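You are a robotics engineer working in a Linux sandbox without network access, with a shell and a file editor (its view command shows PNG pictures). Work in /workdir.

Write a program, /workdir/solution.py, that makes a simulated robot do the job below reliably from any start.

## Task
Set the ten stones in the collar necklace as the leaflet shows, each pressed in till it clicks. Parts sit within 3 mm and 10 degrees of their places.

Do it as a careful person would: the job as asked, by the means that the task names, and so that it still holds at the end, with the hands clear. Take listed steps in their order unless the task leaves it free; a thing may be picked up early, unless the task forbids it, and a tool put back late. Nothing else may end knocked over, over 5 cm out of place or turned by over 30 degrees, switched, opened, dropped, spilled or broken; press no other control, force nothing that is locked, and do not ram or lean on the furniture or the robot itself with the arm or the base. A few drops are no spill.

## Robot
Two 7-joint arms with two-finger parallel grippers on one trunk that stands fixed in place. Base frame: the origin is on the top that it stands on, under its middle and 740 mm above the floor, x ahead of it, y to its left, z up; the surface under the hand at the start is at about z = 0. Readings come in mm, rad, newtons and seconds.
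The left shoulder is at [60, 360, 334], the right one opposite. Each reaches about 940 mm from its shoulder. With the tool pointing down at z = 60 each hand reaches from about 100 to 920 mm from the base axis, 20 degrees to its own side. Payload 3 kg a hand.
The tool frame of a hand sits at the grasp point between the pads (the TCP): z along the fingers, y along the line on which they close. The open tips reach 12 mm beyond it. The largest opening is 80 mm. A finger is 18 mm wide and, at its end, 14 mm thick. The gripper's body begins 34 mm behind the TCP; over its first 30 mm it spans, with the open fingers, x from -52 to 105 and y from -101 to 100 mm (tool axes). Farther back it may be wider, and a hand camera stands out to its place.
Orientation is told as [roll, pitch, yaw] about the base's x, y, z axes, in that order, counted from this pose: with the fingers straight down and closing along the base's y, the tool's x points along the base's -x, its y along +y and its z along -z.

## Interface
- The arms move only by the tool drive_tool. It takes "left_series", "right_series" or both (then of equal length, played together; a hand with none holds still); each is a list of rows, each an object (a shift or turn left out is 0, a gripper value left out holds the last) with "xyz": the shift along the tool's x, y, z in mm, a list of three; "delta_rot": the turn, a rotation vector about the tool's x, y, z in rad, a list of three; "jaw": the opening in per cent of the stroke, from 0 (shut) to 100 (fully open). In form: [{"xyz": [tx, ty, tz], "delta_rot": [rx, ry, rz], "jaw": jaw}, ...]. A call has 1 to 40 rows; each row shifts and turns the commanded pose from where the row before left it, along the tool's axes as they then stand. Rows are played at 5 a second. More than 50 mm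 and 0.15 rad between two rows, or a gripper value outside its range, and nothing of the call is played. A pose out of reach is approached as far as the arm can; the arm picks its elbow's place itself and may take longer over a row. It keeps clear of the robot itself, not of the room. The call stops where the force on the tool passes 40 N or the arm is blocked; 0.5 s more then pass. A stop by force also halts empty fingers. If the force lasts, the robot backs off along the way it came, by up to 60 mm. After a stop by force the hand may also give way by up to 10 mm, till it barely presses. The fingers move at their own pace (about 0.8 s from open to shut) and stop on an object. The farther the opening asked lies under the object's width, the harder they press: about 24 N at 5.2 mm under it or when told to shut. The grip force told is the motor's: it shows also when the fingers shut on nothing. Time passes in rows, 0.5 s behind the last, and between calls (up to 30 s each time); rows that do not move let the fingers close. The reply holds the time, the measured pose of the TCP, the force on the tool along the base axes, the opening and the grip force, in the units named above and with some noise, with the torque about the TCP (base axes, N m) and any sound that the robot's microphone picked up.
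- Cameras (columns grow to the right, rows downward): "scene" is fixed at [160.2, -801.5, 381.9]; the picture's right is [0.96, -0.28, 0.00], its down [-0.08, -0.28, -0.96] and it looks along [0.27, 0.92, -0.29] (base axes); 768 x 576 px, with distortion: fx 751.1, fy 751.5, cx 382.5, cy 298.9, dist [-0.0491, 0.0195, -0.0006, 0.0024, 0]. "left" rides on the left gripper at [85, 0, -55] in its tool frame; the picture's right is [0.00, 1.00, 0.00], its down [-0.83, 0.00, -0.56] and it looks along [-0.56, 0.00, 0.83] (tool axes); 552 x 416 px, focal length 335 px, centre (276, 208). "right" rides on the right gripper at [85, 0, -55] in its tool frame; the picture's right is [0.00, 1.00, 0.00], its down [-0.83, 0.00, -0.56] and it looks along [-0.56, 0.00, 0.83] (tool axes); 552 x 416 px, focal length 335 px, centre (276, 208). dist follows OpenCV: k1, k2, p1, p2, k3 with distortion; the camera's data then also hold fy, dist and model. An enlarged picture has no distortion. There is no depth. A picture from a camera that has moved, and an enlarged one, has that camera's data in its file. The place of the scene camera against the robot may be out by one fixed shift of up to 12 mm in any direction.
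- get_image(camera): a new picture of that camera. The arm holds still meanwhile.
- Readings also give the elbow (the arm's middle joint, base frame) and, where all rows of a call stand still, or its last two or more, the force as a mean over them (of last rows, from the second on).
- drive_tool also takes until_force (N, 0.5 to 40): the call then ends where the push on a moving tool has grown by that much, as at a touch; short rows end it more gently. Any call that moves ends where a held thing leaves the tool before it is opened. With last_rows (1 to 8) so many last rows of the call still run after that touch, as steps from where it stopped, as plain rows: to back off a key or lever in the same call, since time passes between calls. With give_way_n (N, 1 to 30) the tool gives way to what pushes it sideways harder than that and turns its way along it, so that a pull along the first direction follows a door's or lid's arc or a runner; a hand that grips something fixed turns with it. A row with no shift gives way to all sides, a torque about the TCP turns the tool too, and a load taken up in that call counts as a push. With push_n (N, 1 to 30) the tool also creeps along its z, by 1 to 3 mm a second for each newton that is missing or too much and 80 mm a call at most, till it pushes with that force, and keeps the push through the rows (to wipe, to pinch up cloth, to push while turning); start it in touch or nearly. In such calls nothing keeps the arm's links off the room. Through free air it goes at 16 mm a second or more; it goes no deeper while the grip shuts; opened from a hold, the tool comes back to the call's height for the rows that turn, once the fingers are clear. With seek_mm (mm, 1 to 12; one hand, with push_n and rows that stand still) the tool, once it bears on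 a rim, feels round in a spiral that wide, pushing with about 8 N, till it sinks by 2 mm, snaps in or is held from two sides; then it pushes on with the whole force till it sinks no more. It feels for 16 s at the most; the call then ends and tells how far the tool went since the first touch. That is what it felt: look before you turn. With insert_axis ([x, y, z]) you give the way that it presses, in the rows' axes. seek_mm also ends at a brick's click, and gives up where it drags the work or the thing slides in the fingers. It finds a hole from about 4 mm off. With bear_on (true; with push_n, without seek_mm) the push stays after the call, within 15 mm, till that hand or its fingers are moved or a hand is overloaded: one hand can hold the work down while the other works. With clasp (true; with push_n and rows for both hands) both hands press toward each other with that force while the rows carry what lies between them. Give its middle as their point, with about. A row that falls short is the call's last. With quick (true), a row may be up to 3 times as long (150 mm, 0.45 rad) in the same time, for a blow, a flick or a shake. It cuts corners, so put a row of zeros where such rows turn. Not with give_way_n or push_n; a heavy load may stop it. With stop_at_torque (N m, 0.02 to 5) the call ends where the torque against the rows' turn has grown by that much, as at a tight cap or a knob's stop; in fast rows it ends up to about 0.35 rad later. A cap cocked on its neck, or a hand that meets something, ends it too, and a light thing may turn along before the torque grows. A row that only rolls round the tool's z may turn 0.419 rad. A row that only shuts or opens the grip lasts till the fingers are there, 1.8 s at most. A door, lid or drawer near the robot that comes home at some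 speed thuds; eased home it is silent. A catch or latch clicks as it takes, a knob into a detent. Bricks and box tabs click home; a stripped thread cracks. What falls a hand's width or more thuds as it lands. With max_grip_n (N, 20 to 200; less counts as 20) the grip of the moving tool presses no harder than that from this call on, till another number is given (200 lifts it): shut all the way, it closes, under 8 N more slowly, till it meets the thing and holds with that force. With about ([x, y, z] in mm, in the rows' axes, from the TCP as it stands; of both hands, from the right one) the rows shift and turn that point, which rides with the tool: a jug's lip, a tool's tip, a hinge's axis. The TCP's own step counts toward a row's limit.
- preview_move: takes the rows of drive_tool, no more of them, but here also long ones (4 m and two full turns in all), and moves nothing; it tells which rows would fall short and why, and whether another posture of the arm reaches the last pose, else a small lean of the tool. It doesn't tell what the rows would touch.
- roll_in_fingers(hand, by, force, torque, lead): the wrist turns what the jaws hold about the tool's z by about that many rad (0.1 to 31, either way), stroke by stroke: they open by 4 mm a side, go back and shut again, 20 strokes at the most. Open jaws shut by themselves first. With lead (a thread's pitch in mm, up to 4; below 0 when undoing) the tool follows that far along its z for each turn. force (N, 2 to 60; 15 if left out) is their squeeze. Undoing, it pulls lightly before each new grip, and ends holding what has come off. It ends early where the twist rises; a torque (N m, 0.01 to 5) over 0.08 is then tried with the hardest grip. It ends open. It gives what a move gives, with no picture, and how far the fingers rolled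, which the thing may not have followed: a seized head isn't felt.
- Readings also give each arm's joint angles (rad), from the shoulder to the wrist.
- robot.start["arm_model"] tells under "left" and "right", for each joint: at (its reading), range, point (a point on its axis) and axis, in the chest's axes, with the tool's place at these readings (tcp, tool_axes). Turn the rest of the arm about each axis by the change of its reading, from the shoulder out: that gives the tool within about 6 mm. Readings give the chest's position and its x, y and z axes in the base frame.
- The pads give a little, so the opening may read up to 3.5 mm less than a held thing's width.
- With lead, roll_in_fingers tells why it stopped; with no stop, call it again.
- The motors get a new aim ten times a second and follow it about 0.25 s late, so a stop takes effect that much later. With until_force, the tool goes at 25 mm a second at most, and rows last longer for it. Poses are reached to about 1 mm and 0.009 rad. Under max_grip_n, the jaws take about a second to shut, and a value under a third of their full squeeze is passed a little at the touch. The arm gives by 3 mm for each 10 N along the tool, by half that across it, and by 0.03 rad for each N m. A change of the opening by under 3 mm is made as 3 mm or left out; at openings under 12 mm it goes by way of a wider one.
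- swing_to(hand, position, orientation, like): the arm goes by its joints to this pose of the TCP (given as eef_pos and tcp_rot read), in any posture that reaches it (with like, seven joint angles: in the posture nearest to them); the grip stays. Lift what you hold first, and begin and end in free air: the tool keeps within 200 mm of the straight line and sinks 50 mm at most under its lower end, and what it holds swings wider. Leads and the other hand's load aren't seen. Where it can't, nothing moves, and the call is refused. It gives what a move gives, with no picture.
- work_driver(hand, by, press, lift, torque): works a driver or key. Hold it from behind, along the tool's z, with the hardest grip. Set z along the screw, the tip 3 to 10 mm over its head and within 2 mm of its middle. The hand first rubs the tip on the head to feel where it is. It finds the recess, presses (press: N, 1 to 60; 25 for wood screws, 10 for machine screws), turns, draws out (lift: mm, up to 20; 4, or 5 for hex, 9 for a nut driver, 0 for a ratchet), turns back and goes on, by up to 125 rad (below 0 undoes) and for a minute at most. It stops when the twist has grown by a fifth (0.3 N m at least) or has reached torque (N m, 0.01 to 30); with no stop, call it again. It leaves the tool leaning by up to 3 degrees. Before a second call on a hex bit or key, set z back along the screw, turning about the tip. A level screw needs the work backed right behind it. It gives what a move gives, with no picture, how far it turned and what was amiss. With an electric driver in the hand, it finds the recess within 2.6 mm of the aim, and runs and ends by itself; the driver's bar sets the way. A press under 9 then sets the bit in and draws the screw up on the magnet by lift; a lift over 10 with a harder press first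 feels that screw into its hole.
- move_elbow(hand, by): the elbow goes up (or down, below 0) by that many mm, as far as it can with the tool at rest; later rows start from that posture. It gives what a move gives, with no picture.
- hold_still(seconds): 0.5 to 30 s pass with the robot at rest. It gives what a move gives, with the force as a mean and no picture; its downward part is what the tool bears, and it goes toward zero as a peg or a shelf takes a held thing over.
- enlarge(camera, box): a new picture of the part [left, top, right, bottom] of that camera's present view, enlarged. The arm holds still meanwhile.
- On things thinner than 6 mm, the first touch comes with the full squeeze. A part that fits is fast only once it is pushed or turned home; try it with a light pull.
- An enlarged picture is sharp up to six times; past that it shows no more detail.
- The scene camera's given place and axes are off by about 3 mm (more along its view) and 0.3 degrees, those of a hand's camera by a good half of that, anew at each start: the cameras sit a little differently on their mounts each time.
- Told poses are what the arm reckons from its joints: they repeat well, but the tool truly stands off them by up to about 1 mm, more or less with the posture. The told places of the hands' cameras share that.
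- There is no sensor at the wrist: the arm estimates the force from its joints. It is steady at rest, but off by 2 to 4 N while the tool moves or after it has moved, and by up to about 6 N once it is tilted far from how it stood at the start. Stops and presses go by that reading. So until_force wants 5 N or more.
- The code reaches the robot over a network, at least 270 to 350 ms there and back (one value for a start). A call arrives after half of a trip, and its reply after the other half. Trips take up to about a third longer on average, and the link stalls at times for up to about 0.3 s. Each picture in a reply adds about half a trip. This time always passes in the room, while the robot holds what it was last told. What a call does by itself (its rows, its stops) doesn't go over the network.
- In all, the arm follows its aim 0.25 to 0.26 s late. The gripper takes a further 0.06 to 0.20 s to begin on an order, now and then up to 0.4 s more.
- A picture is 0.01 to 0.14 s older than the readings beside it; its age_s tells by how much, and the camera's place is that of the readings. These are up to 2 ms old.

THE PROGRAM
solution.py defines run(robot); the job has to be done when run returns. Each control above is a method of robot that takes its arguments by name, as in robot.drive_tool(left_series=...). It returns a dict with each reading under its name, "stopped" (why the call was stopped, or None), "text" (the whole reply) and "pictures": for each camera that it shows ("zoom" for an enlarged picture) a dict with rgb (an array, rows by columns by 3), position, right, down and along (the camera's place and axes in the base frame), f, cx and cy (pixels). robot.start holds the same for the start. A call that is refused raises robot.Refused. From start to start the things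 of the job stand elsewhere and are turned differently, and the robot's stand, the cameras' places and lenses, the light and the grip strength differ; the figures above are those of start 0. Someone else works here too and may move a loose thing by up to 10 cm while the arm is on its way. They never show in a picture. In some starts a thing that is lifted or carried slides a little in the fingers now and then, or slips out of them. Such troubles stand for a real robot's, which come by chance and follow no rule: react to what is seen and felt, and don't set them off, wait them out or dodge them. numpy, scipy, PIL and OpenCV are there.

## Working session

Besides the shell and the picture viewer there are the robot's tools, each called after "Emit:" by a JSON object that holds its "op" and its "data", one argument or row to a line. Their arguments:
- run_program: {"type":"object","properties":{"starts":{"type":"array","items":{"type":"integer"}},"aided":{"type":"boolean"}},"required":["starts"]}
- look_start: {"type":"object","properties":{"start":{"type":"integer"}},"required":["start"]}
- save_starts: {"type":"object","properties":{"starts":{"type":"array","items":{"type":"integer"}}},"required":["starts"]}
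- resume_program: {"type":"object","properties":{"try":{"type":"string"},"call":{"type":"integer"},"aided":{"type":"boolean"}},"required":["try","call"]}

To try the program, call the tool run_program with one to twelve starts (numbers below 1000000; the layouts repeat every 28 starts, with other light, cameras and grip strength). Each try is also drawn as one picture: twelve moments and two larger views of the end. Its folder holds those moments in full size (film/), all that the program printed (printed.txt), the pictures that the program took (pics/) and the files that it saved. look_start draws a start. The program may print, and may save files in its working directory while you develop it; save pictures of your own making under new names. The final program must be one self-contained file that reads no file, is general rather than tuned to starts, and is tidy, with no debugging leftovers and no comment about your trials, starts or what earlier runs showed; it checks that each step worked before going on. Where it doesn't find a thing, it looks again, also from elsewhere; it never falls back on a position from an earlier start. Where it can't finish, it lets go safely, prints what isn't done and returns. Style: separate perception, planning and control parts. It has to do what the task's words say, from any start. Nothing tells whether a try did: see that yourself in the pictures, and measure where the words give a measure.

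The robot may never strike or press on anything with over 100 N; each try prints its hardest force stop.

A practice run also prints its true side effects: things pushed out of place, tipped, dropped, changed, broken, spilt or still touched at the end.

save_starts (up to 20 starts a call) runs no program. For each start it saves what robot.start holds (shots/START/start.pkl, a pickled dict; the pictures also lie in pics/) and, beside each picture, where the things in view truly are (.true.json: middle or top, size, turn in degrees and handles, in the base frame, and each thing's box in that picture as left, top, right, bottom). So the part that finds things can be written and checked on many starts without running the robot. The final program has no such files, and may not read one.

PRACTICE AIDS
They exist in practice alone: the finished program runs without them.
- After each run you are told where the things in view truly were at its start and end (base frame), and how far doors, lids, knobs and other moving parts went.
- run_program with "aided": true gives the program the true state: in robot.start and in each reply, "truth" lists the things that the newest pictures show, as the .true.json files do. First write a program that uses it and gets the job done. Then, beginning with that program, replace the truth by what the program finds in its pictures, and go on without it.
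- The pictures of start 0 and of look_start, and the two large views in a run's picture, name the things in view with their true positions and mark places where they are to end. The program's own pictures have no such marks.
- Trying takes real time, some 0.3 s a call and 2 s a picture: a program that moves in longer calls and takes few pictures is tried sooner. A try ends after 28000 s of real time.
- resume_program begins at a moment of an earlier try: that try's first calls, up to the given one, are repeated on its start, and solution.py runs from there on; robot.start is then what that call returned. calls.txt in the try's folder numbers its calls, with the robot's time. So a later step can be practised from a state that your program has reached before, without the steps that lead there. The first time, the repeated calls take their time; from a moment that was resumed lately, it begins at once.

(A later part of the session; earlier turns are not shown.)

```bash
        Gives the colours and places of other new things that may be stones.
        """
        bench, view, unclear = self.bench, arm.picture(), []
        for colour in CUTS:
            for place in sightings(view, colour, bench.level_at):
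                if not bench.is_news(colour, place):
                    continue
                level = bench.level_at(place)
                stone = None if level == PLATE_TOP else measure_standing(arm.close_up(place, 60), colour, place, level)
                if stone is None:
                    unclear.append((colour, place))
                else:
                    bench.record(stone)
        return unclear

    def inspect(self, colour, place):
        """Look at a place from several sides, and note the stone that lies there, however it does."""
        views = []
        for yaws in VIEWING_YAWS:
            arm = self.go_and_view(place, (170, 260), yaws) if len(views) < 3 else None
            if arm is not None:
                views.append(arm.close_up(place, 70))
        pose = measure_fallen(views, colour, place)
        if pose is None:
            return
        level = self.bench.level_at(transform(pose, CUTS[colour].middle))
        if tilt_of(pose) < 0.12 and abs(pose[2, 3] - level) < 2 and level != PLATE_TOP:
            self.bench.record(Stone(colour, flat_frame(*pose[:2, 3], level, yaw_of(pose))))
        else:
            self.bench.record(Stone(colour, pose, stands=False))

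    def outlooks(self, first_at=None):
        """Bring a hand to one outlook after another: round a given place, then over the whole bench."""
        for yaws in VIEWING_YAWS if first_at is not None else ():
            arm = self.go_and_view(np.r_[first_at[:2], PAD_TOP], (280, 340), yaws)
            if arm is not None:
                yield arm
        for lookout, arm in product(LOOKOUTS, reversed(self.arms.values())):
            if self.go_if_free(arm, lookout_station(arm.hand, *lookout)):
                yield arm

    def survey(self):
        """Look over the bench till all the stones are found."""
        for arm in self.outlooks():
            self.look_around(arm)
            if not any(self.bench.lacks(colour) for colour in CUTS):
                return

    def search(self, colour, last_seen):
        """Look for a stone that is lost, and closely at all that may be it."""
        inspected = []
        for arm in self.outlooks(last_seen):
            for seen, place in self.look_around(arm):
                if seen == colour and self.bench.lacks(colour) and all(distance(place, old) > 8 for old in inspected):
                    inspected.append(place)
                    self.inspect(colour, place)
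            if not self.bench.lacks(colour):
                return

    def leave(self):
        for arm in self.arms.values():
            self.park(arm)


# ======================================================================================
# Control: the job
# ======================================================================================

APPROACH_HEIGHT, HOVER_HEIGHT = 26.0, 13.0
# How far below its seat a stone is commanded, in turn, till it clicks: about 14 to 33 N.
PRESS_DEPTHS = (5.5, 8.0, 10.5, 12.5)
SHUT_GAP = 11.0
ATTEMPTS, GRIPS_TO_PREVIEW = 10, 40


class Setter(Worker):
    """Takes the stones and sets them."""

    def __init__(self, robot):
        super().__init__(robot)
        self.last_seen = None
        self.tried = []

    # ---- taking a stone and putting it down

    def is_untried(self, grip):
        return not any(grip.hand == old.hand and grip.style == old.style and distance(grip.station, old.station) < 4
                       and abs(grip.station[5] - old.station[5]) < 0.3 for old in self.tried)

    def choose_grip(self, bezel):
        """A stone for the bezel, a grip on it, and the way to just above that."""
        seat = transform(self.bench.collar, bezel.seat[:3, 3])
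        for stone in sorted(self.bench.stones(bezel.colour), key=lambda stone: distance(stone.middle, seat)):
            grips = (grip for grip in plan_grips(self.bench, stone, bezel) if self.is_untried(grip)
                     and self.arms[grip.hand].kinematics.posture(grip.station) is not None)
            for grip in islice(grips, GRIPS_TO_PREVIEW):
                self.make_ready(self.arms[grip.hand])
                path = self.route(self.arms[grip.hand], grip.station, grip.opening)
                if path is not None:
                    note("grip", grip.hand, grip.station.round(2), round(grip.width, 1), grip.opening, round(grip.cost, 2), len(path), "" if grip.style.high else grip.style)
                    return stone, grip, path[1:-1] + [raised(grip.station, APPROACH_HEIGHT)]
        raise Trouble("there is no such stone that a hand can get at")

    def confirm(self, arm, stone):
        """Measure a stone again from close by, and look for others that have come near it."""
        view = arm.close_up(stone.middle, 60)
        if stone.stands:
            seen = measure_standing(view, stone.colour, stone.middle, stone.pose[2, 3])
            if seen is not None:
                turn = wrapped(seen.bearing - stone.bearing, 2 * np.pi / stone.cut.symmetry)
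                seen.pose = flat_frame(*seen.pose[:3, 3], stone.bearing + turn)
        else:
            pose = still_lies(view, stone)
            seen = None if pose is None else replace(stone, pose=pose)
        self.bench.loose.remove(stone)
        if seen is not None:
            self.bench.record(seen)
        self.look_around(arm)
        if seen not in self.bench.loose:
            raise Trouble("the stone is no longer where it was")
        return seen

    def pick(self, bezel):
        """Take a stone for the bezel. Gives the arm that holds it, and its grip."""
        stone, planned, path = self.choose_grip(bezel)
        arm, self.last_seen = self.arms[planned.hand], stone.middle
        self.tried.append(planned)
        arm.follow(path, opening=planned.opening)
        stone = self.confirm(arm, stone)
        grip = make_grip(self.bench, stone, planned.hand, planned.turn, planned.style)
        if grip is None or distance(grip.station, arm.station) > 8 or abs(grip.station[5] - arm.station[5]) > 0.3:
            raise Trouble("the stone needs another grip")
        path = [raised(grip.station, APPROACH_HEIGHT), grip.station]
        if not arm.can_follow([arm.station] + path, grip.opening):
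            raise Trouble("the stone needs another grip")
        arm.follow(path[:1], opening=grip.opening)
        arm.follow(path[1:], step=5, until_force=12)
        arm.set_jaws(0)
        self.bench.loose.remove(stone)
        arm.held = Stone(stone.colour, frame((0, -grip.style.side, 0)) @ inverse(arm.pose) @ stone.pose)
        note("gap", arm.gap, "width", round(grip.width, 1), "force", arm.reading[f"{arm.hand}_finger_force"])
        self.measure_hold(arm, resting=True)
        return arm, grip

    def measure_hold(self, arm, resting=False):
        """See how the stone sits in the fingers. Gives whether that showed."""
        if arm.gap < SHUT_GAP:
            raise Trouble("the stone is not in the fingers")
        stone = arm.held
        view = arm.close_up(transform(arm.pose, stone.middle), 44)
        seen = measure_held(view, stone.colour, arm.pose @ stone.pose, resting)
        if seen is not None:
            stone.pose = inverse(arm.pose) @ seen
        return seen is not None

    def let_go(self, arm):
        """Take the load off, open the fingers a little and lift them clear."""
        arm.push_to(max(arm.pose[2, 3], arm.station[2]), step=4)
        arm.set_jaws(arm.gap + 6.5)
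        arm.held = None
        arm.follow([raised(arm.station, 25)], step=10)

    def put_down(self, arm):
        """Stand the held stone on the pad inside the neck, or lay it there as upright as can be."""
        stone = arm.held
        for station in islice(plan_releases(self.bench, arm.hand, stone, arm.gap + 1.5, arm.station[5]), 20):
            path = self.route(arm, station)
            if path is None:
                continue
            arm.follow(path[1:-1] + [raised(station, 10)], step=25)
            arm.push_to(station[2] - 0.5)
            pose = station_frame(station) @ stone.pose
            self.last_seen = transform(pose, stone.cut.middle)
            note("put down", station.round(2), "tilt", round(tilt_of(pose), 2))
            if tilt_of(pose) < 0.15:
                self.bench.record(Stone(stone.colour, flat_frame(*pose[:2, 3], PAD_TOP, yaw_of(pose))))
            self.let_go(arm)
            return
        raise Trouble("the stone cannot be put down")

    def empty_hands(self):
        """Put down what a hand still holds; note where it was if the stone has slipped out."""
        for arm in self.arms.values():
            if arm.held is None:
                continue
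            arm.play([STILL] * 5)
            if arm.gap < SHUT_GAP:
                self.last_seen, arm.held = arm.station[:3], None
                arm.set_jaws(25)
            else:
                self.put_down(arm)

    # ---- setting a stone

    def settings(self, arm, bezel, collar):
        """The stations that put the held stone into its seat, best first."""
        settings = plan_settings(self.bench, arm.hand, bezel.seats(collar), arm.held.pose, arm.gap + 1.5)
        stations = [station for _, station in settings if arm.kinematics.posture(station) is not None]
        if not stations or inverse(arm.held.pose)[2, 3] > GRIP_HEIGHT + 3:
            raise Trouble("the stone cannot be set as it sits in the fingers")
        return stations

    def aim(self, arm, bezel):
        """Hold the stone over its bezel and look at both. Gives the station that seats it."""
        self.travel(arm, raised(self.settings(arm, bezel, arm.collar)[0], HOVER_HEIGHT), step=25)
        if not self.measure_hold(arm):
            raise Trouble("the stone has shifted in the fingers")
        seat = transform(arm.collar, bezel.seat[:3, 3])
        collar = refit_collar(arm.close_up(seat, 100), arm.collar, self.bench.empty, seat)
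        station = min(self.settings(arm, bezel, collar), key=lambda station: abs(station[5] - arm.station[5]))
        if abs(station[5] - arm.station[5]) > 0.3:
            raise Trouble("the stone has shifted in the fingers")
        return station

    def insert(self, arm, bezel):
        """Lower the held stone into its bezel. Gives the station that seats it."""
        for offset in (0.0, 0.0, 1.2, -1.2):
            station = self.aim(arm, bezel)
            station[:2] += offset * heading(station[5])
            arm.follow([raised(station, HOVER_HEIGHT - 3)])
            arm.settle(raised(station, 5.5))
            short = arm.push_to(station[2] - 0.5) - 0.5
            note("entry", station.round(2), "short", round(short, 2), arm.lag[:2].round(2), arm.reading[f"{arm.hand}_ft_force"])
            if arm.gap < SHUT_GAP:
                raise Trouble("the stone is not in the fingers")
            if short < 2.6:
                return station
            arm.follow([raised(station, HOVER_HEIGHT)], step=5)
        raise Trouble("the stone does not go into its bezel")

    def press(self, arm, seated_z):
        """Press harder and harder till the stone clicks. Gives whether it did."""
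        for depth in PRESS_DEPTHS:
            if not arm.heard_click:
                short = arm.push_to(seated_z - depth) - depth
                note("press", depth, round(short, 2), arm.lag[:2].round(2), arm.reading[f"{arm.hand}_ft_force"], arm.sounds)
        return arm.heard_click

    def press_on_top(self, arm, bezel):
        """Press a stone that stands in its bezel with the shut fingertips. Gives whether it clicked."""
        top = transform(arm.collar @ bezel.seat, bezel.cut.middle * [1, 1, 2])
        station = np.r_[top + [0, 0, FINGER_TIP], 0, 0, arm.station[5]]
        arm.follow([at_level(arm.station, station[2] + 12), raised(station, 12)])
        arm.set_jaws(0)
        clicked = self.press(arm, station[2])
        arm.follow([raised(station, 12)], step=4)
        arm.set_jaws(30)
        return clicked

    def shows_seated(self, arm, bezel):
        middle = transform(arm.collar @ bezel.seat, bezel.cut.middle)
        return is_seated(arm.close_up(middle, 50), bezel, arm.collar)

    def place(self, arm, bezel):
        """Set the held stone, and check that it clicked and sits right."""
        yaw = self.settings(arm, bezel, arm.collar)[0][5]
        self.travel(arm, np.r_[self.bench.spots[0, :2], TRAVEL_LEVEL, 0, 0, yaw], step=25)
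        if not self.measure_hold(arm):
            raise Trouble("the stone has shifted in the fingers")
        arm.sounds = ""
        station = self.insert(arm, bezel)
        self.last_seen = station[:3]
        clicked = self.press(arm, station[2])
        self.let_go(arm)
        seated = self.shows_seated(arm, bezel)
        if seated and not clicked:
            clicked = self.press_on_top(arm, bezel)
        if not clicked:
            raise Trouble("the stone did not click")
        if not seated:
            note("NOT SEATED")
        self.bench.filled.append(bezel)

    def set_stone(self, bezel):
        """Set one stone. After a step that fails, put it down or find it, and start over."""
        self.tried = []
        for _ in range(ATTEMPTS):
            try:
                self.empty_hands()
                if self.bench.lacks(bezel.colour):
                    self.search(bezel.colour, self.last_seen)
                arm, grip = self.pick(bezel)
                if grip.style.high:
                    self.place(arm, bezel)
                    self.last_seen = None
                    return
            except Trouble as trouble:
                print(f"{bezel}: {trouble}")


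def run(robot):
    setter = Setter(robot)
    setter.get_bearings()
    setter.survey()
    for bezel in BEZELS:
        note("-----", bezel)
        setter.set_stone(bezel)
    setter.empty_hands()
    setter.leave()
    print("not set:", [str(bezel) for bezel in setter.bench.empty])
E
python3 - <<'E'
def sub(path,old,new):
    t=open(path).read();assert t.count(old)==1,(path,old,t.count(old));open(path,'w').write(t.replace(old,new))
b='/workdir/src/b_vision.py'
t=open(b).read()
i=t.index('def find_collar(');j=t.index('def find_leaflet(')
t=t[:i]+'''def match_collar(view):
    """The collar's rough frame, from its bright shape on the dark pad, and how well that stands out."""
    colours, shown = from_above(view, PLATE_TOP)
    warmth = np.where(shown, colours[..., 0] - 0.5 * colours[..., 2], 0).astype(np.float32)
    warmth[~shown] = np.median(warmth[shown])

    def respond(yaw):
        x, y = stencil(yaw, 200)
        gold = on_plate(x, y)
        dark = on_pad(x, y) & ~gold
        return cv2.filter2D(warmth, -1, (gold / gold.sum() - dark / dark.sum()).astype(np.float32))

    pose, _ = best_placement(respond, np.radians(np.arange(-180, 180, 6)))
    return best_placement(respond, yaw_of(pose) + np.radians(np.arange(-5, 6)))


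def find_collar(views):
    """The collar's rough frame, from the view that shows it best; None if none does."""
    pose, contrast = max((match_collar(view) for view in views), key=lambda match: match[1])
    return pose if contrast > 0.5 else None


'''+t[j:]
open(b,'w').write(t)
sub(b,'''def calibrate(wide_views, close_views, rough):
    """The collar's frame and the camera's mount, from views of one hand turned different ways."""''','''def fit_collar_and_mount(wide_views, close_views, rough):
    """The collar's frame and the camera's mount, from views of one hand turned different ways; or None."""''')
sub(b,'''    if share < 0.55:
        raise Trouble("the collar's edges are not where they were expected")
    return parts(change)''','''    return parts(change) if share > 0.55 else None''')
sub(b,'''    return moved(change), share
''','''    note("hover collar", change[:3].round(2), round(share, 2))
    return moved(change) if share > 0.3 else collar
''')
sub('/workdir/src/e_arm.py','''    @property
    def is_there(self):''','''    @property
    def heard_click(self):
        return "snap" in self.sounds or "click" in self.sounds

    @property
    def is_there(self):''')
r='/workdir/dev/rec.py'
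sub(r,"for _n in ('measure_lying','measure_held','refit_collar','is_seated'):","for _n in ('measure_standing','measure_held','refit_collar','is_seated','still_lies','measure_fallen'):")
sub(r,"        if isinstance(a[0],View): _CALLS.append(dict(fn=name,pic=len(_LOG)-1,pose=a[0].pose,gap=a[0].gap,","        if name=='measure_fallen': _CALLS.append(dict(fn=name,pics=[v.idx for v in a[0]],poses=[v.pose for v in a[0]],gaps=[v.gap for v in a[0]],collars=[v.collar for v in a[0]],args=a[1:],out=out))\n        elif isinstance(a[0],View): _CALLS.append(dict(fn=name,pic=a[0].idx,pose=a[0].pose,gap=a[0].gap,collar=a[0].collar,")
sub(r,"else BEZELS.index(x) if isinstance(x,Bezel) else None","else BEZELS.index(x) if isinstance(x,Bezel) else (x.colour,x.pose.copy()) if isinstance(x,Stone) else None")
sub(r,"_CALLS=[]\n","_CALLS=[]\n_vi=View.__init__\ndef _vinit(s,*a): _vi(s,*a);s.idx=len(_LOG)-1\nView.__init__=_vinit\n")
sub(r,"print('#'*2000,","print('#'*1500,")
sub('/workdir/dev/viz.py',"v=S.View(decode(D['log'][c['pic']]['pic']),gap=c['gap']);","v=S.View(decode(D['log'][c['pic']]['pic']),np.eye(4),c['gap'],c.get('collar'));")
sub('/workdir/dev/viz.py',"S.StoneEdges(cut)(","S.StoneEdges(cut,0)(")
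E
cd /workdir; sh dev/build.sh
```

```text
(no output)
```

```bash
cd /workdir && wc -l src/*.py dev/*.py dev/build.sh && cat dev/build.sh && cat src/a_shapes.py
```

```text
   232 src/a_shapes.py
   288 src/b_vision.py
   224 src/c_stones.py
   392 src/d_plan.py
   156 src/e_arm.py
   420 src/f_task.py
   108 dev/cal_collar.py
    74 dev/cal_stone.py
    23 dev/col.py
     9 dev/geo.py
    47 dev/lib0.py
    13 dev/lib1.py
    44 dev/m2.py
    10 dev/mont.py
    43 dev/rec.py
    22 dev/sheet.py
    10 dev/t1.py
    10 dev/t10.py
     7 dev/t2.py
    13 dev/t3.py
    12 dev/t4.py
     9 dev/t5.py
    18 dev/t6.py
     5 dev/t7.py
    13 dev/t8.py
    21 dev/t9.py
    30 dev/viz.py
    27 dev/x1.py
    14 dev/x2.py
    44 dev/x3.py
     1 dev/build.sh
  2339 total
cd /workdir; cat src/[a-f]_*.py $1 dev/rec.py > solution.py; python3 -c "import solution"
"""Set the ten stones of the collar necklace as its leaflet shows.

The hand cameras find the collar, the leaflet's stand and the stones. Each stone is picked up,
measured in the fingers, lowered into its bezel and pressed till it clicks.

Lengths are in mm, angles in rad, forces in N. A "frame" is a 4x4 matrix. A "station" is a pose of
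a hand written as [x, y, z, lean about x, lean about y, yaw], with a yaw that does not wrap.
"""
from dataclasses import dataclass, replace
from functools import lru_cache
from itertools import islice, product

import cv2
import numpy as np
from scipy.optimize import least_squares
from scipy.spatial import ConvexHull
from scipy.spatial.transform import Rotation


class Trouble(Exception):
    """A step did not work."""


# ======================================================================================
# Geometry
# ======================================================================================

FINGERS_DOWN = np.diag([-1.0, 1.0, -1.0])


def frame(position=(0, 0, 0), turn=(0, 0, 0)):
    """A frame from a position and a rotation vector or matrix."""
    result = np.eye(4)
    result[:3, :3] = turn if np.ndim(turn) == 2 else Rotation.from_rotvec(turn).as_matrix()
    result[:3, 3] = position
    return result


def flat_frame(x, y, z, yaw):
    return frame((x, y, z), (0, 0, yaw))


def inverse(pose):
    return frame(-pose[:3, :3].T @ pose[:3, 3], pose[:3, :3].T)


def transform(pose, points):
    return np.asarray(points, float) @ pose[:3, :3].T + pose[:3, 3]


def nudged(pose, change):
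    """The frame shifted and turned about its own origin, along the axes that it is given in."""
    return frame(pose[:3, 3] + change[:3], Rotation.from_rotvec(change[3:]).as_matrix() @ pose[:3, :3])


def turn_between(first, second):
    return Rotation.from_matrix(first[:3, :3].T @ second[:3, :3]).as_rotvec()


def yaw_of(pose):
    return np.arctan2(pose[1, 0], pose[0, 0])


def tilt_of(pose):
    return np.arccos(np.clip(pose[2, 2], -1, 1))


def wrapped(angle, period=2 * np.pi):
    return (angle + period / 2) % period - period / 2


def distance(first, second):
    """How far apart two places are, seen from above."""
    return np.hypot(first[0] - second[0], first[1] - second[1])


def heading(angle):
    return np.stack([np.cos(angle), np.sin(angle)], -1)


def unit(vectors):
    return vectors / np.maximum(np.linalg.norm(vectors, axis=-1, keepdims=True), 1e-9)


def at_height(points, z):
    return np.column_stack([points, np.full(len(points), float(z))])


def grown(polygon, margin):
    """A convex, anticlockwise polygon with each side moved outward."""
    sides = unit(np.roll(polygon, -1, 0) - polygon)
    after = np.column_stack([sides[:, 1], -sides[:, 0]])
    before = np.roll(after, 1, 0)
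    return polygon + margin * (after + before) / (1 + (after * before).sum(1))[:, None]


def rectangle(x0, x1, y0, y1):
    return np.array([[x0, y0], [x1, y0], [x1, y1], [x0, y1]], float)


def station_frame(station):
    turn = Rotation.from_rotvec([station[3], station[4], 0]) * Rotation.from_rotvec([0, 0, station[5]])
    return frame(station[:3], turn.as_matrix() @ FINGERS_DOWN)


def frame_station(pose, near_yaw):
    """The station of a hand's frame, with the yaw that is nearest to the given one."""
    upright = pose[:3, :3] @ FINGERS_DOWN
    lean = unit(np.cross([0, 0, 1], upright[:, 2])) * tilt_of(upright)
    yaw = yaw_of(Rotation.from_rotvec(-lean).as_matrix() @ upright)
    return np.r_[pose[:3, 3], lean[:2], near_yaw + wrapped(yaw - near_yaw)]


def pitched(position, yaw, pitch):
    """The station of a hand that leans about its closing line; above 0 its camera's side goes up."""
    return np.r_[position, pitch * heading(yaw + np.pi / 2), yaw]


def raised(station, by):
    return station + [0, 0, by, 0, 0, 0]


def at_level(station, z):
    return raised(station, z - station[2])


# ======================================================================================
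# The parts, and where the leaflet puts them
# ======================================================================================

STONE_FOOT, STONE_SEAM, STONE_GIRDLE, STONE_SHOULDER, STONE_TOP = 1.0, 6.4, 11.67, 14.15, 16.0


class Cut:
    """A stone's shape: a gold foot under a coloured gem. Its origin is under the foot."""

    def __init__(self, outline, symmetry, centre=0.0, table=(0.53, 15.4)):
        self.outline = np.array(outline, float)
        self.symmetry = symmetry
        self.middle = np.array([centre, 0, STONE_TOP / 2])
        gem, centre = grown(self.outline, -0.2), self.middle[:2]
        self.foot = at_height(self.outline, STONE_FOOT)
        self.seam, self.girdle = at_height(gem, STONE_SEAM), at_height(gem, STONE_GIRDLE)
        shoulder = at_height(centre + ((gem + np.roll(gem, 1, 0)) / 2 - centre) * 0.835, STONE_SHOULDER)
        self.table = at_height(centre + (gem - centre) * table[0], table[1])
        self.gem = ConvexHull(np.vstack([self.seam, self.girdle, shoulder, self.table]))
        self.body = ConvexHull(np.vstack([self.foot, self.girdle, shoulder, self.table]))


_DOZEN = heading(np.arange(12) * np.pi / 6)
ROUND = Cut(8.5 * _DOZEN, 12)
OVAL = Cut(_DOZEN * [14, 10.5], 2)
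SQUARE = Cut([[9, -6], [9, 6], [6, 9], [-6, 9], [-9, 6], [-9, -6], [-6, -9], [6, -9]], 4,
             table=(0.555, 15.8))
PEAR = Cut(np.vstack([[[18.5, -1.2], [18.5, 1.2]], 9.5 * _DOZEN[2:11]]), 1, centre=4.1)
CUTS = {"purple": PEAR, "red": OVAL, "green": SQUARE, "pink": ROUND, "yellow": ROUND, "blue": ROUND}

# The collar's frame lies on the bench under the middle of the neck; x points to the neck's opening.
PAD_TOP, BEZEL_FLOOR, PLATE_TOP, BEZEL_RIM = 20.0, 23.0, 22.6, 27.0
PAD = rectangle(-159, 89, -118, 118)
PAD_BRACKETS = [rectangle(48, 80, 118, 146), rectangle(48, 80, -146, -118)]
CLAMPS = [rectangle(27, 41, 54, 94), rectangle(27, 41, -94, -54)]
BAND_ENDS = rectangle(56, 78, -42, 42)
NECK_RADIUS, PLATE_RADIUS = 66.0, 101.0
BEZEL_WALL, BEZEL_MOUTH, BEZEL_OUTSIDE, CHAMFER_DEPTH = 0.6, 1.55, 2.9, 1.35
LEAFLET_WIDTH, LEAFLET_HEIGHT, LEAFLET_SLOPE = 420.0, 265.0, np.radians(63)


@dataclass(frozen=True)
class Bezel:
    colour: str
    x: float
    y: float

    @property
    def cut(self):
        return CUTS[self.colour]

    @property
    def seat(self):
        """The frame of a stone that is set here, in the collar's frame."""
        return frame((self.x, self.y, BEZEL_FLOOR))

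    def seats(self, collar):
        """All the frames, in the base frame, in which its stone fits."""
        count = self.cut.symmetry
        return [collar @ self.seat @ flat_frame(0, 0, 0, 2 * np.pi * k / count) for k in range(count)]

    def outline(self, margin):
        return grown(self.cut.outline, margin) + [self.x, self.y]

    def __str__(self):
        side = "left" if self.y > 0 else "right" if self.y < 0 else "middle"
        return f"{side} {self.colour} stone"


# In the order of the leaflet's steps; pairs by their distance from the neck's middle and their angle.
BEZELS = [Bezel("purple", -138.0, 0.0), Bezel("red", -88.0, 0.0)] + [
    Bezel(colour, -radius * np.cos(np.radians(degrees)), side * radius * np.sin(np.radians(degrees)))
    for colour, radius, degrees in [("pink", 123, 17), ("green", 88, 25), ("yellow", 88, 72), ("blue", 88, 49)]
    for side in (1, -1)]

# The hand, in its tool frame.
FINGER_TIP, FINGER_WIDTH, FINGER_THICKNESS, FULL_OPENING = 12.0, 18.0, 14.0, 80.0
CAMERA_IN_TOOL = frame((85, 0, -55), unit(np.array([[0, 1, 0], [-0.827, 0, -0.562], [-0.562, 0, 0.827]])).T)


@dataclass(eq=False)
class Stone:
    """A loose stone, as last seen. One that stands is upright on the bench or the bare pad."""
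    colour: str
    pose: np.ndarray
    stands: bool = True

    @property
    def cut(self):
        return CUTS[self.colour]

    @property
    def middle(self):
        return transform(self.pose, self.cut.middle)

    @property
    def corners(self):
        return transform(self.pose, np.vstack([at_height(self.cut.outline, 0), self.cut.gem.points]))

    @property
    def bearing(self):
        """The way that it leans, seen from above; its yaw if it hardly does."""
        x, y, z = self.pose[:3, 2]
        return yaw_of(self.pose) if abs(z) > 0.97 else np.arctan2(y, x)
```

```bash
cd /workdir && cat src/b_vision.py
```

```text
# ======================================================================================
# Perception: pictures and edge fitting
# ======================================================================================

class View:
    """A picture of a hand's camera. The mount corrects the camera's told place; the gap between the
    fingers and the collar's frame tell what they and the pad hide."""

    def __init__(self, picture, mount, gap, collar):
        rgb = np.ascontiguousarray(picture["rgb"])
        self.f, self.centre = picture["f"], np.array([picture["cx"], picture["cy"]])
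        self.size = np.array(rgb.shape[1::-1])
        self.log = np.log(cv2.GaussianBlur(rgb.astype(np.float32), (0, 0), 0.7) + 8)
        axes = np.column_stack([picture[name] for name in ("right", "down", "along")])
        self.pose = frame(picture["position"], Rotation.from_matrix(axes).as_matrix()) @ mount
        self.gap, self.collar = gap, collar

    def pixels(self, in_camera):
        return self.centre + self.f * in_camera[..., :2] / np.maximum(in_camera[..., 2:], 1.0)

    def project(self, points):
        return self.pixels(transform(inverse(self.pose), points))

    def on_level(self, pixel, z):
        """Where the ray through a pixel meets the level z."""
        ray = self.pose[:3, :3] @ np.r_[(pixel - self.centre) / self.f, 1]
        return self.pose[:3, 3] + ray * (z - self.pose[2, 3]) / min(ray[2], -1e-3)

    def scale_at(self, point):
        """Pixels per mm."""
        return self.f / np.linalg.norm(point - self.pose[:3, 3])

    def shows(self, in_camera, border=3):
        """Which points lie in the picture and are not hidden."""
        pixels = self.pixels(in_camera)
        inside = ((pixels > border) & (pixels < self.size - border)).all(-1) & (in_camera[..., 2] > 1)
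        return inside & ~self.behind_fingers(in_camera) & ~self.behind_pad(in_camera)

    def behind_fingers(self, in_camera):
        eye = CAMERA_IN_TOOL[:3, 3]
        rays = in_camera @ CAMERA_IN_TOOL[:3, :3].T
        part = (FINGER_WIDTH / 2 - eye[0]) / np.minimum(rays[..., 0], -1e-3)
        front = eye + rays * part[..., None]
        sideways, along = np.abs(front[..., 1]) - self.gap / 2, front[..., 2]
        flare = np.maximum(-along - 3, 0)
        return (part < 1) & (along < FINGER_TIP + 2) & (sideways > -2 - 0.3 * flare) & (sideways < 18 + 1.5 * flare)

    def behind_pad(self, in_camera):
        if self.collar is None:
            return np.zeros(in_camera.shape[:-1], bool)
        to_collar = inverse(self.collar) @ self.pose
        eye, rays = to_collar[:3, 3], in_camera @ to_collar[:3, :3].T
        crossing = eye + rays * (PAD_TOP - eye[2]) / np.minimum(rays[..., 2:], -1e-3)
        return (eye[2] + rays[..., 2] < PAD_TOP - 2) & on_pad(crossing[..., 0], crossing[..., 1], margin=1.5)

    def sample(self, pixels):
        where = (pixels - 0.5).astype(np.float32)
        return cv2.remap(self.log, where[..., 0], where[..., 1], cv2.INTER_LINEAR, borderMode=cv2.BORDER_REPLICATE)


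def edge_samples(starts, ends, spacing):
    """Points along line pieces, clear of the corners, and the line's direction at each."""
    points, directions = [np.zeros((0, 3))], [np.zeros((0, 3))]
    for start, end in zip(starts, ends):
        count = max(int(np.linalg.norm(end - start) / spacing), 1)
        points.append(start + np.outer((np.arange(count) + 1) / (count + 1), end - start))
        directions.append(np.tile(unit(end - start), (count, 1)))
    return np.vstack(points), np.vstack(directions)


def match_edges(view, to_camera, points, directions, window):
    """Look across each model edge, by up to window mm, for the strongest step in the picture.

    Gives the model points that found one, the pixels found, the normals there (scaled to turn
    pixels into mm) and how many points were in sight.
    """
    in_camera = transform(to_camera, points)
    scale = view.f / np.median(in_camera[:, 2])
    reach = max(window * scale, 1.5) + 1
    seen = view.shows(in_camera, reach + 3)
    if not seen.any():
        return points[:0], np.zeros((0, 2)), np.zeros((0, 2)), 0
    points, pixels = points[seen], view.pixels(in_camera[seen])
    along = unit(view.pixels(transform(to_camera, points + 0.1 * directions[seen])) - pixels)
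    across = along[:, ::-1] * [1, -1]
    offsets = np.arange(-np.ceil(reach), np.ceil(reach) + 0.1, 0.5)
    line = pixels[:, None] + offsets[:, None] * across[:, None]
    profile = np.mean([view.sample(line + shift * along[:, None]) for shift in (-2, -1, 0, 1, 2)], 0)
    profile = np.exp(profile / 2)
    steps = np.linalg.norm(profile[:, 4:] - profile[:, :-4], axis=-1)
    best = steps.argmax(1)
    found = (best > 0) & (best < steps.shape[1] - 1) & (steps.max(1) > 0.25)
    rows, best = np.nonzero(found)[0], best[found]
    before, peak, after = (steps[rows, best + k] for k in (-1, 0, 1))
    offset = offsets[best + 2] + 0.25 * (before - after) / (before - 2 * peak + after - 1e-9)
    return points[rows], pixels[rows] + offset[:, None] * across[rows], across[rows] / scale, len(points)


def fit_edges(views, placement, edges, spread, windows, start=None):
    """Fit a model to the edges in some views.

    placement(change, view) takes the model to that view's camera, edges(eye, window) lists the
    model's edges that show from there, and spread is how far each entry of change may be from 0.
    Gives the change and the share of the edge points that lie on an edge of the pictures.
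    """
    spread = np.asarray(spread, float)
    change = np.zeros(len(spread)) if start is None else start
    for window in windows:
        matches = []
        for view in views:
            to_camera = placement(change, view)
            matches.append(match_edges(view, to_camera, *edges(inverse(to_camera)[:3, 3], window), window))

        def misses(trial):
            return np.concatenate([
                ((view.pixels(transform(placement(trial, view), points)) - pixels) * normals).sum(1)
                for view, (points, pixels, normals, _) in zip(views, matches)])

        noise = max(window / 4, 0.1)
        for _ in range(4):
            miss = misses(change)
            slopes = np.column_stack([(misses(change + step) - miss) / 1e-3 for step in np.diag(spread * 1e-3)])
            weights = 0.25 / (noise ** 2 + miss ** 2)
            normal = slopes.T @ (slopes * weights[:, None]) + np.eye(len(spread))
            change = change - spread * np.linalg.solve(normal, slopes.T @ (weights * miss) + change / spread)
    in_sight = sum(match[3] for match in matches)
    return change, (np.abs(misses(change)) < 2 * noise).sum() / max(in_sight, 20)


# ======================================================================================
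# Perception: the collar and the leaflet
# ======================================================================================

MAP_STEP = 2.0
MAP_X, MAP_Y = np.arange(0, 800, MAP_STEP), np.arange(-600, 600, MAP_STEP)


def from_above(view, z):
    """The view laid on the level z (rows along x, columns along y), and which cells it shows."""
    cells = np.stack(np.broadcast_arrays(MAP_X[:, None], MAP_Y, z), -1)
    in_camera = transform(inverse(view.pose), cells)
    return view.sample(view.pixels(in_camera)), view.shows(in_camera)


def best_placement(respond, yaws):
    """The place and yaw where respond(yaw), a map of scores, is highest; and that score."""
    best = None
    for yaw in yaws:
        _, score, _, (column, row) = cv2.minMaxLoc(respond(yaw))
        if best is None or score > best[1]:
            best = flat_frame(MAP_X[row], MAP_Y[column], 0, yaw), score
    return best


def stencil(yaw, radius):
    """Coordinates of a square of map cells, in a frame at its middle that is turned by yaw."""
    steps = np.arange(-radius, radius + 1, MAP_STEP)
    x, y = np.meshgrid(steps, steps, indexing="ij")
    return x * np.cos(yaw) + y * np.sin(yaw), y * np.cos(yaw) - x * np.sin(yaw)


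def on_plate(x, y):
    """Whether points of the collar's frame lie over its gold plate."""
    radius = np.hypot(x, y)
    lobe = (radius < 132) & (x < 0) & (np.abs(y) < 52 + 0.45 * (x + 86))
    covered = (radius > NECK_RADIUS) & (((radius < PLATE_RADIUS) & (x < -8)) | (lobe & (radius > 90)))
    for bezel in BEZELS:
        covered = covered | (np.hypot(x - bezel.x, y - bezel.y) < 12)
    return covered


def on_pad(x, y, margin=0.0):
    (x0, y0), (x1, y1) = PAD[0] - margin, PAD[2] + margin
    return (x > x0) & (x < x1) & (y > y0) & (y < y1)


def match_collar(view):
    """The collar's rough frame, from its bright shape on the dark pad, and how well that stands out."""
    colours, shown = from_above(view, PLATE_TOP)
    warmth = np.where(shown, colours[..., 0] - 0.5 * colours[..., 2], 0).astype(np.float32)
    warmth[~shown] = np.median(warmth[shown])

    def respond(yaw):
        x, y = stencil(yaw, 200)
        gold = on_plate(x, y)
        dark = on_pad(x, y) & ~gold
        return cv2.filter2D(warmth, -1, (gold / gold.sum() - dark / dark.sum()).astype(np.float32))

    pose, _ = best_placement(respond, np.radians(np.arange(-180, 180, 6)))
    return best_placement(respond, yaw_of(pose) + np.radians(np.arange(-5, 6)))


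def find_collar(views):
    """The collar's rough frame, from the view that shows it best; None if none does."""
    pose, contrast = max((match_collar(view) for view in views), key=lambda match: match[1])
    return pose if contrast > 0.5 else None


def find_leaflet(views):
    """The frame of the middle of the leaflet's bottom edge, x pointing behind it; or None."""
    rises, counts = 0.0, 0.0
    for view in views:
        colours, shown = from_above(view, 0.0)
        near, far = colours[:-4], colours[4:]
        paper = far[..., 0] - far[..., 2] < 0.45
        rise = np.clip(far[..., 2] - near[..., 2], -0.3, 0.9) * paper * (near[..., 0] - near[..., 2] > 0.35)
        shown = shown[:-4] & shown[4:]
        rises = rises + np.pad(rise * shown, ((2, 2), (0, 0)))
        counts = counts + np.pad(shown, ((2, 2), (0, 0)))
    rises = (rises / np.maximum(counts, 1)).astype(np.float32)

    def respond(yaw):
        x, y = stencil(yaw, LEAFLET_WIDTH / 2)
        edge = np.maximum(1 - np.abs(x) / 4, 0) * (np.abs(y) < LEAFLET_WIDTH / 2)
        return cv2.filter2D(rises, -1, (edge / edge.sum()).astype(np.float32))

    pose, score = best_placement(respond, np.radians(np.arange(-40, 40.5, 1)))
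    return pose if score > 0.35 else None


class CollarEdges:
    """The edges of the collar in its own frame: for a wide search those against the dark pad, for a
    narrow one those of the plate and of the given (empty) bezels."""

    def __init__(self, bezels):
        def ring(polygon, z, spacing=1.6, beyond=0.0):
            corners = at_height(polygon, z)
            points, directions = edge_samples(corners, np.roll(corners, -1, 0), spacing)
            wanted = np.hypot(*points[:, :2].T) > beyond
            return points[wanted], directions[wanted]

        def arc(radius, degrees, sense):
            out = heading(np.radians(degrees))
            return at_height(radius * out, PLATE_TOP), at_height(sense * out[:, ::-1] * [-1, 1], 0)

        # Each part shows while the eye lies outside of it by so much, from and to, for each mm of height.
        self.pad = [(*ring(PAD, PAD_TOP, 8), -np.inf, 0.0)]
        arcs = [(*arc(NECK_RADIUS, np.arange(100, 261, 2), -1), -np.inf, 0.3),
                (*arc(PLATE_RADIUS, np.r_[117:147:1.5, 214:244:1.5], 1), -np.inf, 0.3)]
        self.outline, self.detail = list(arcs), list(arcs)
        for bezel in bezels:
            radius, outside = np.hypot(bezel.x, bezel.y), bezel.outline(BEZEL_OUTSIDE)
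            if radius > PLATE_RADIUS:
                self.outline += [(*ring(outside, BEZEL_RIM, 1.2, radius), -np.inf, 0.0),
                                 (*ring(outside, PAD_TOP + 1, 1.2, radius), 0.0, 0.3)]
            for margin, z, least, most in [(BEZEL_OUTSIDE, BEZEL_RIM, 0.2, np.inf),
                                           (BEZEL_MOUTH, BEZEL_RIM, -np.inf, 0.5),
                                           (BEZEL_WALL, BEZEL_RIM - CHAMFER_DEPTH, -np.inf, 0.4),
                                           (BEZEL_WALL, BEZEL_FLOOR, -np.inf, -0.3)]:
                self.detail.append((*ring(bezel.outline(margin), z), least, most))

    def __call__(self, eye, window):
        parts = self.outline + self.pad if window > 4 else self.outline if window > 0.8 else self.detail
        shown = []
        for points, directions, least, most in parts:
            to_eye = eye - points
            outside = (to_eye[:, 0] * directions[:, 1] - to_eye[:, 1] * directions[:, 0]) / to_eye[:, 2]
            shown.append(np.hstack([points, directions])[(outside > least) & (outside < most)])
        return np.hsplit(np.vstack(shown), 2)


def fit_collar_and_mount(wide_views, close_views, rough):
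    """The collar's frame and the camera's mount, from views of one hand turned different ways; or None."""
    def parts(change):
        return nudged(rough, np.r_[change[:2], 0, 0, 0, change[2]]), frame(change[3:6], change[6:])

    def placement(change, view):
        collar, mount = parts(change)
        return inverse(view.pose @ mount) @ collar

    edges, spread = CollarEdges(BEZELS), [8, 8, 0.05] + [2.5] * 3 + [0.004] * 3
    change, _ = fit_edges(wide_views, placement, edges, spread, (9, 6, 4, 3, 2))
    change, share = fit_edges(close_views, placement, edges, spread, (2, 1.2, 0.6, 0.5, 0.4), change)
    note("calibration share", round(share, 2))
    return parts(change) if share > 0.55 else None


def refit_collar(view, collar, bezels, about):
    """The collar's frame as one close view shows it, given a frame that is nearly right."""
    def moved(change):
        return nudged(frame(about), change) @ frame(-about) @ collar

    change, share = fit_edges([view], lambda change, view: inverse(view.pose) @ moved(change),
                              CollarEdges(bezels), [0.5] * 3 + [0.002] * 3, (0.8, 0.6, 0.5))
    note("hover collar", change[:3].round(2), round(share, 2))
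    return moved(change) if share > 0.3 else collar
```

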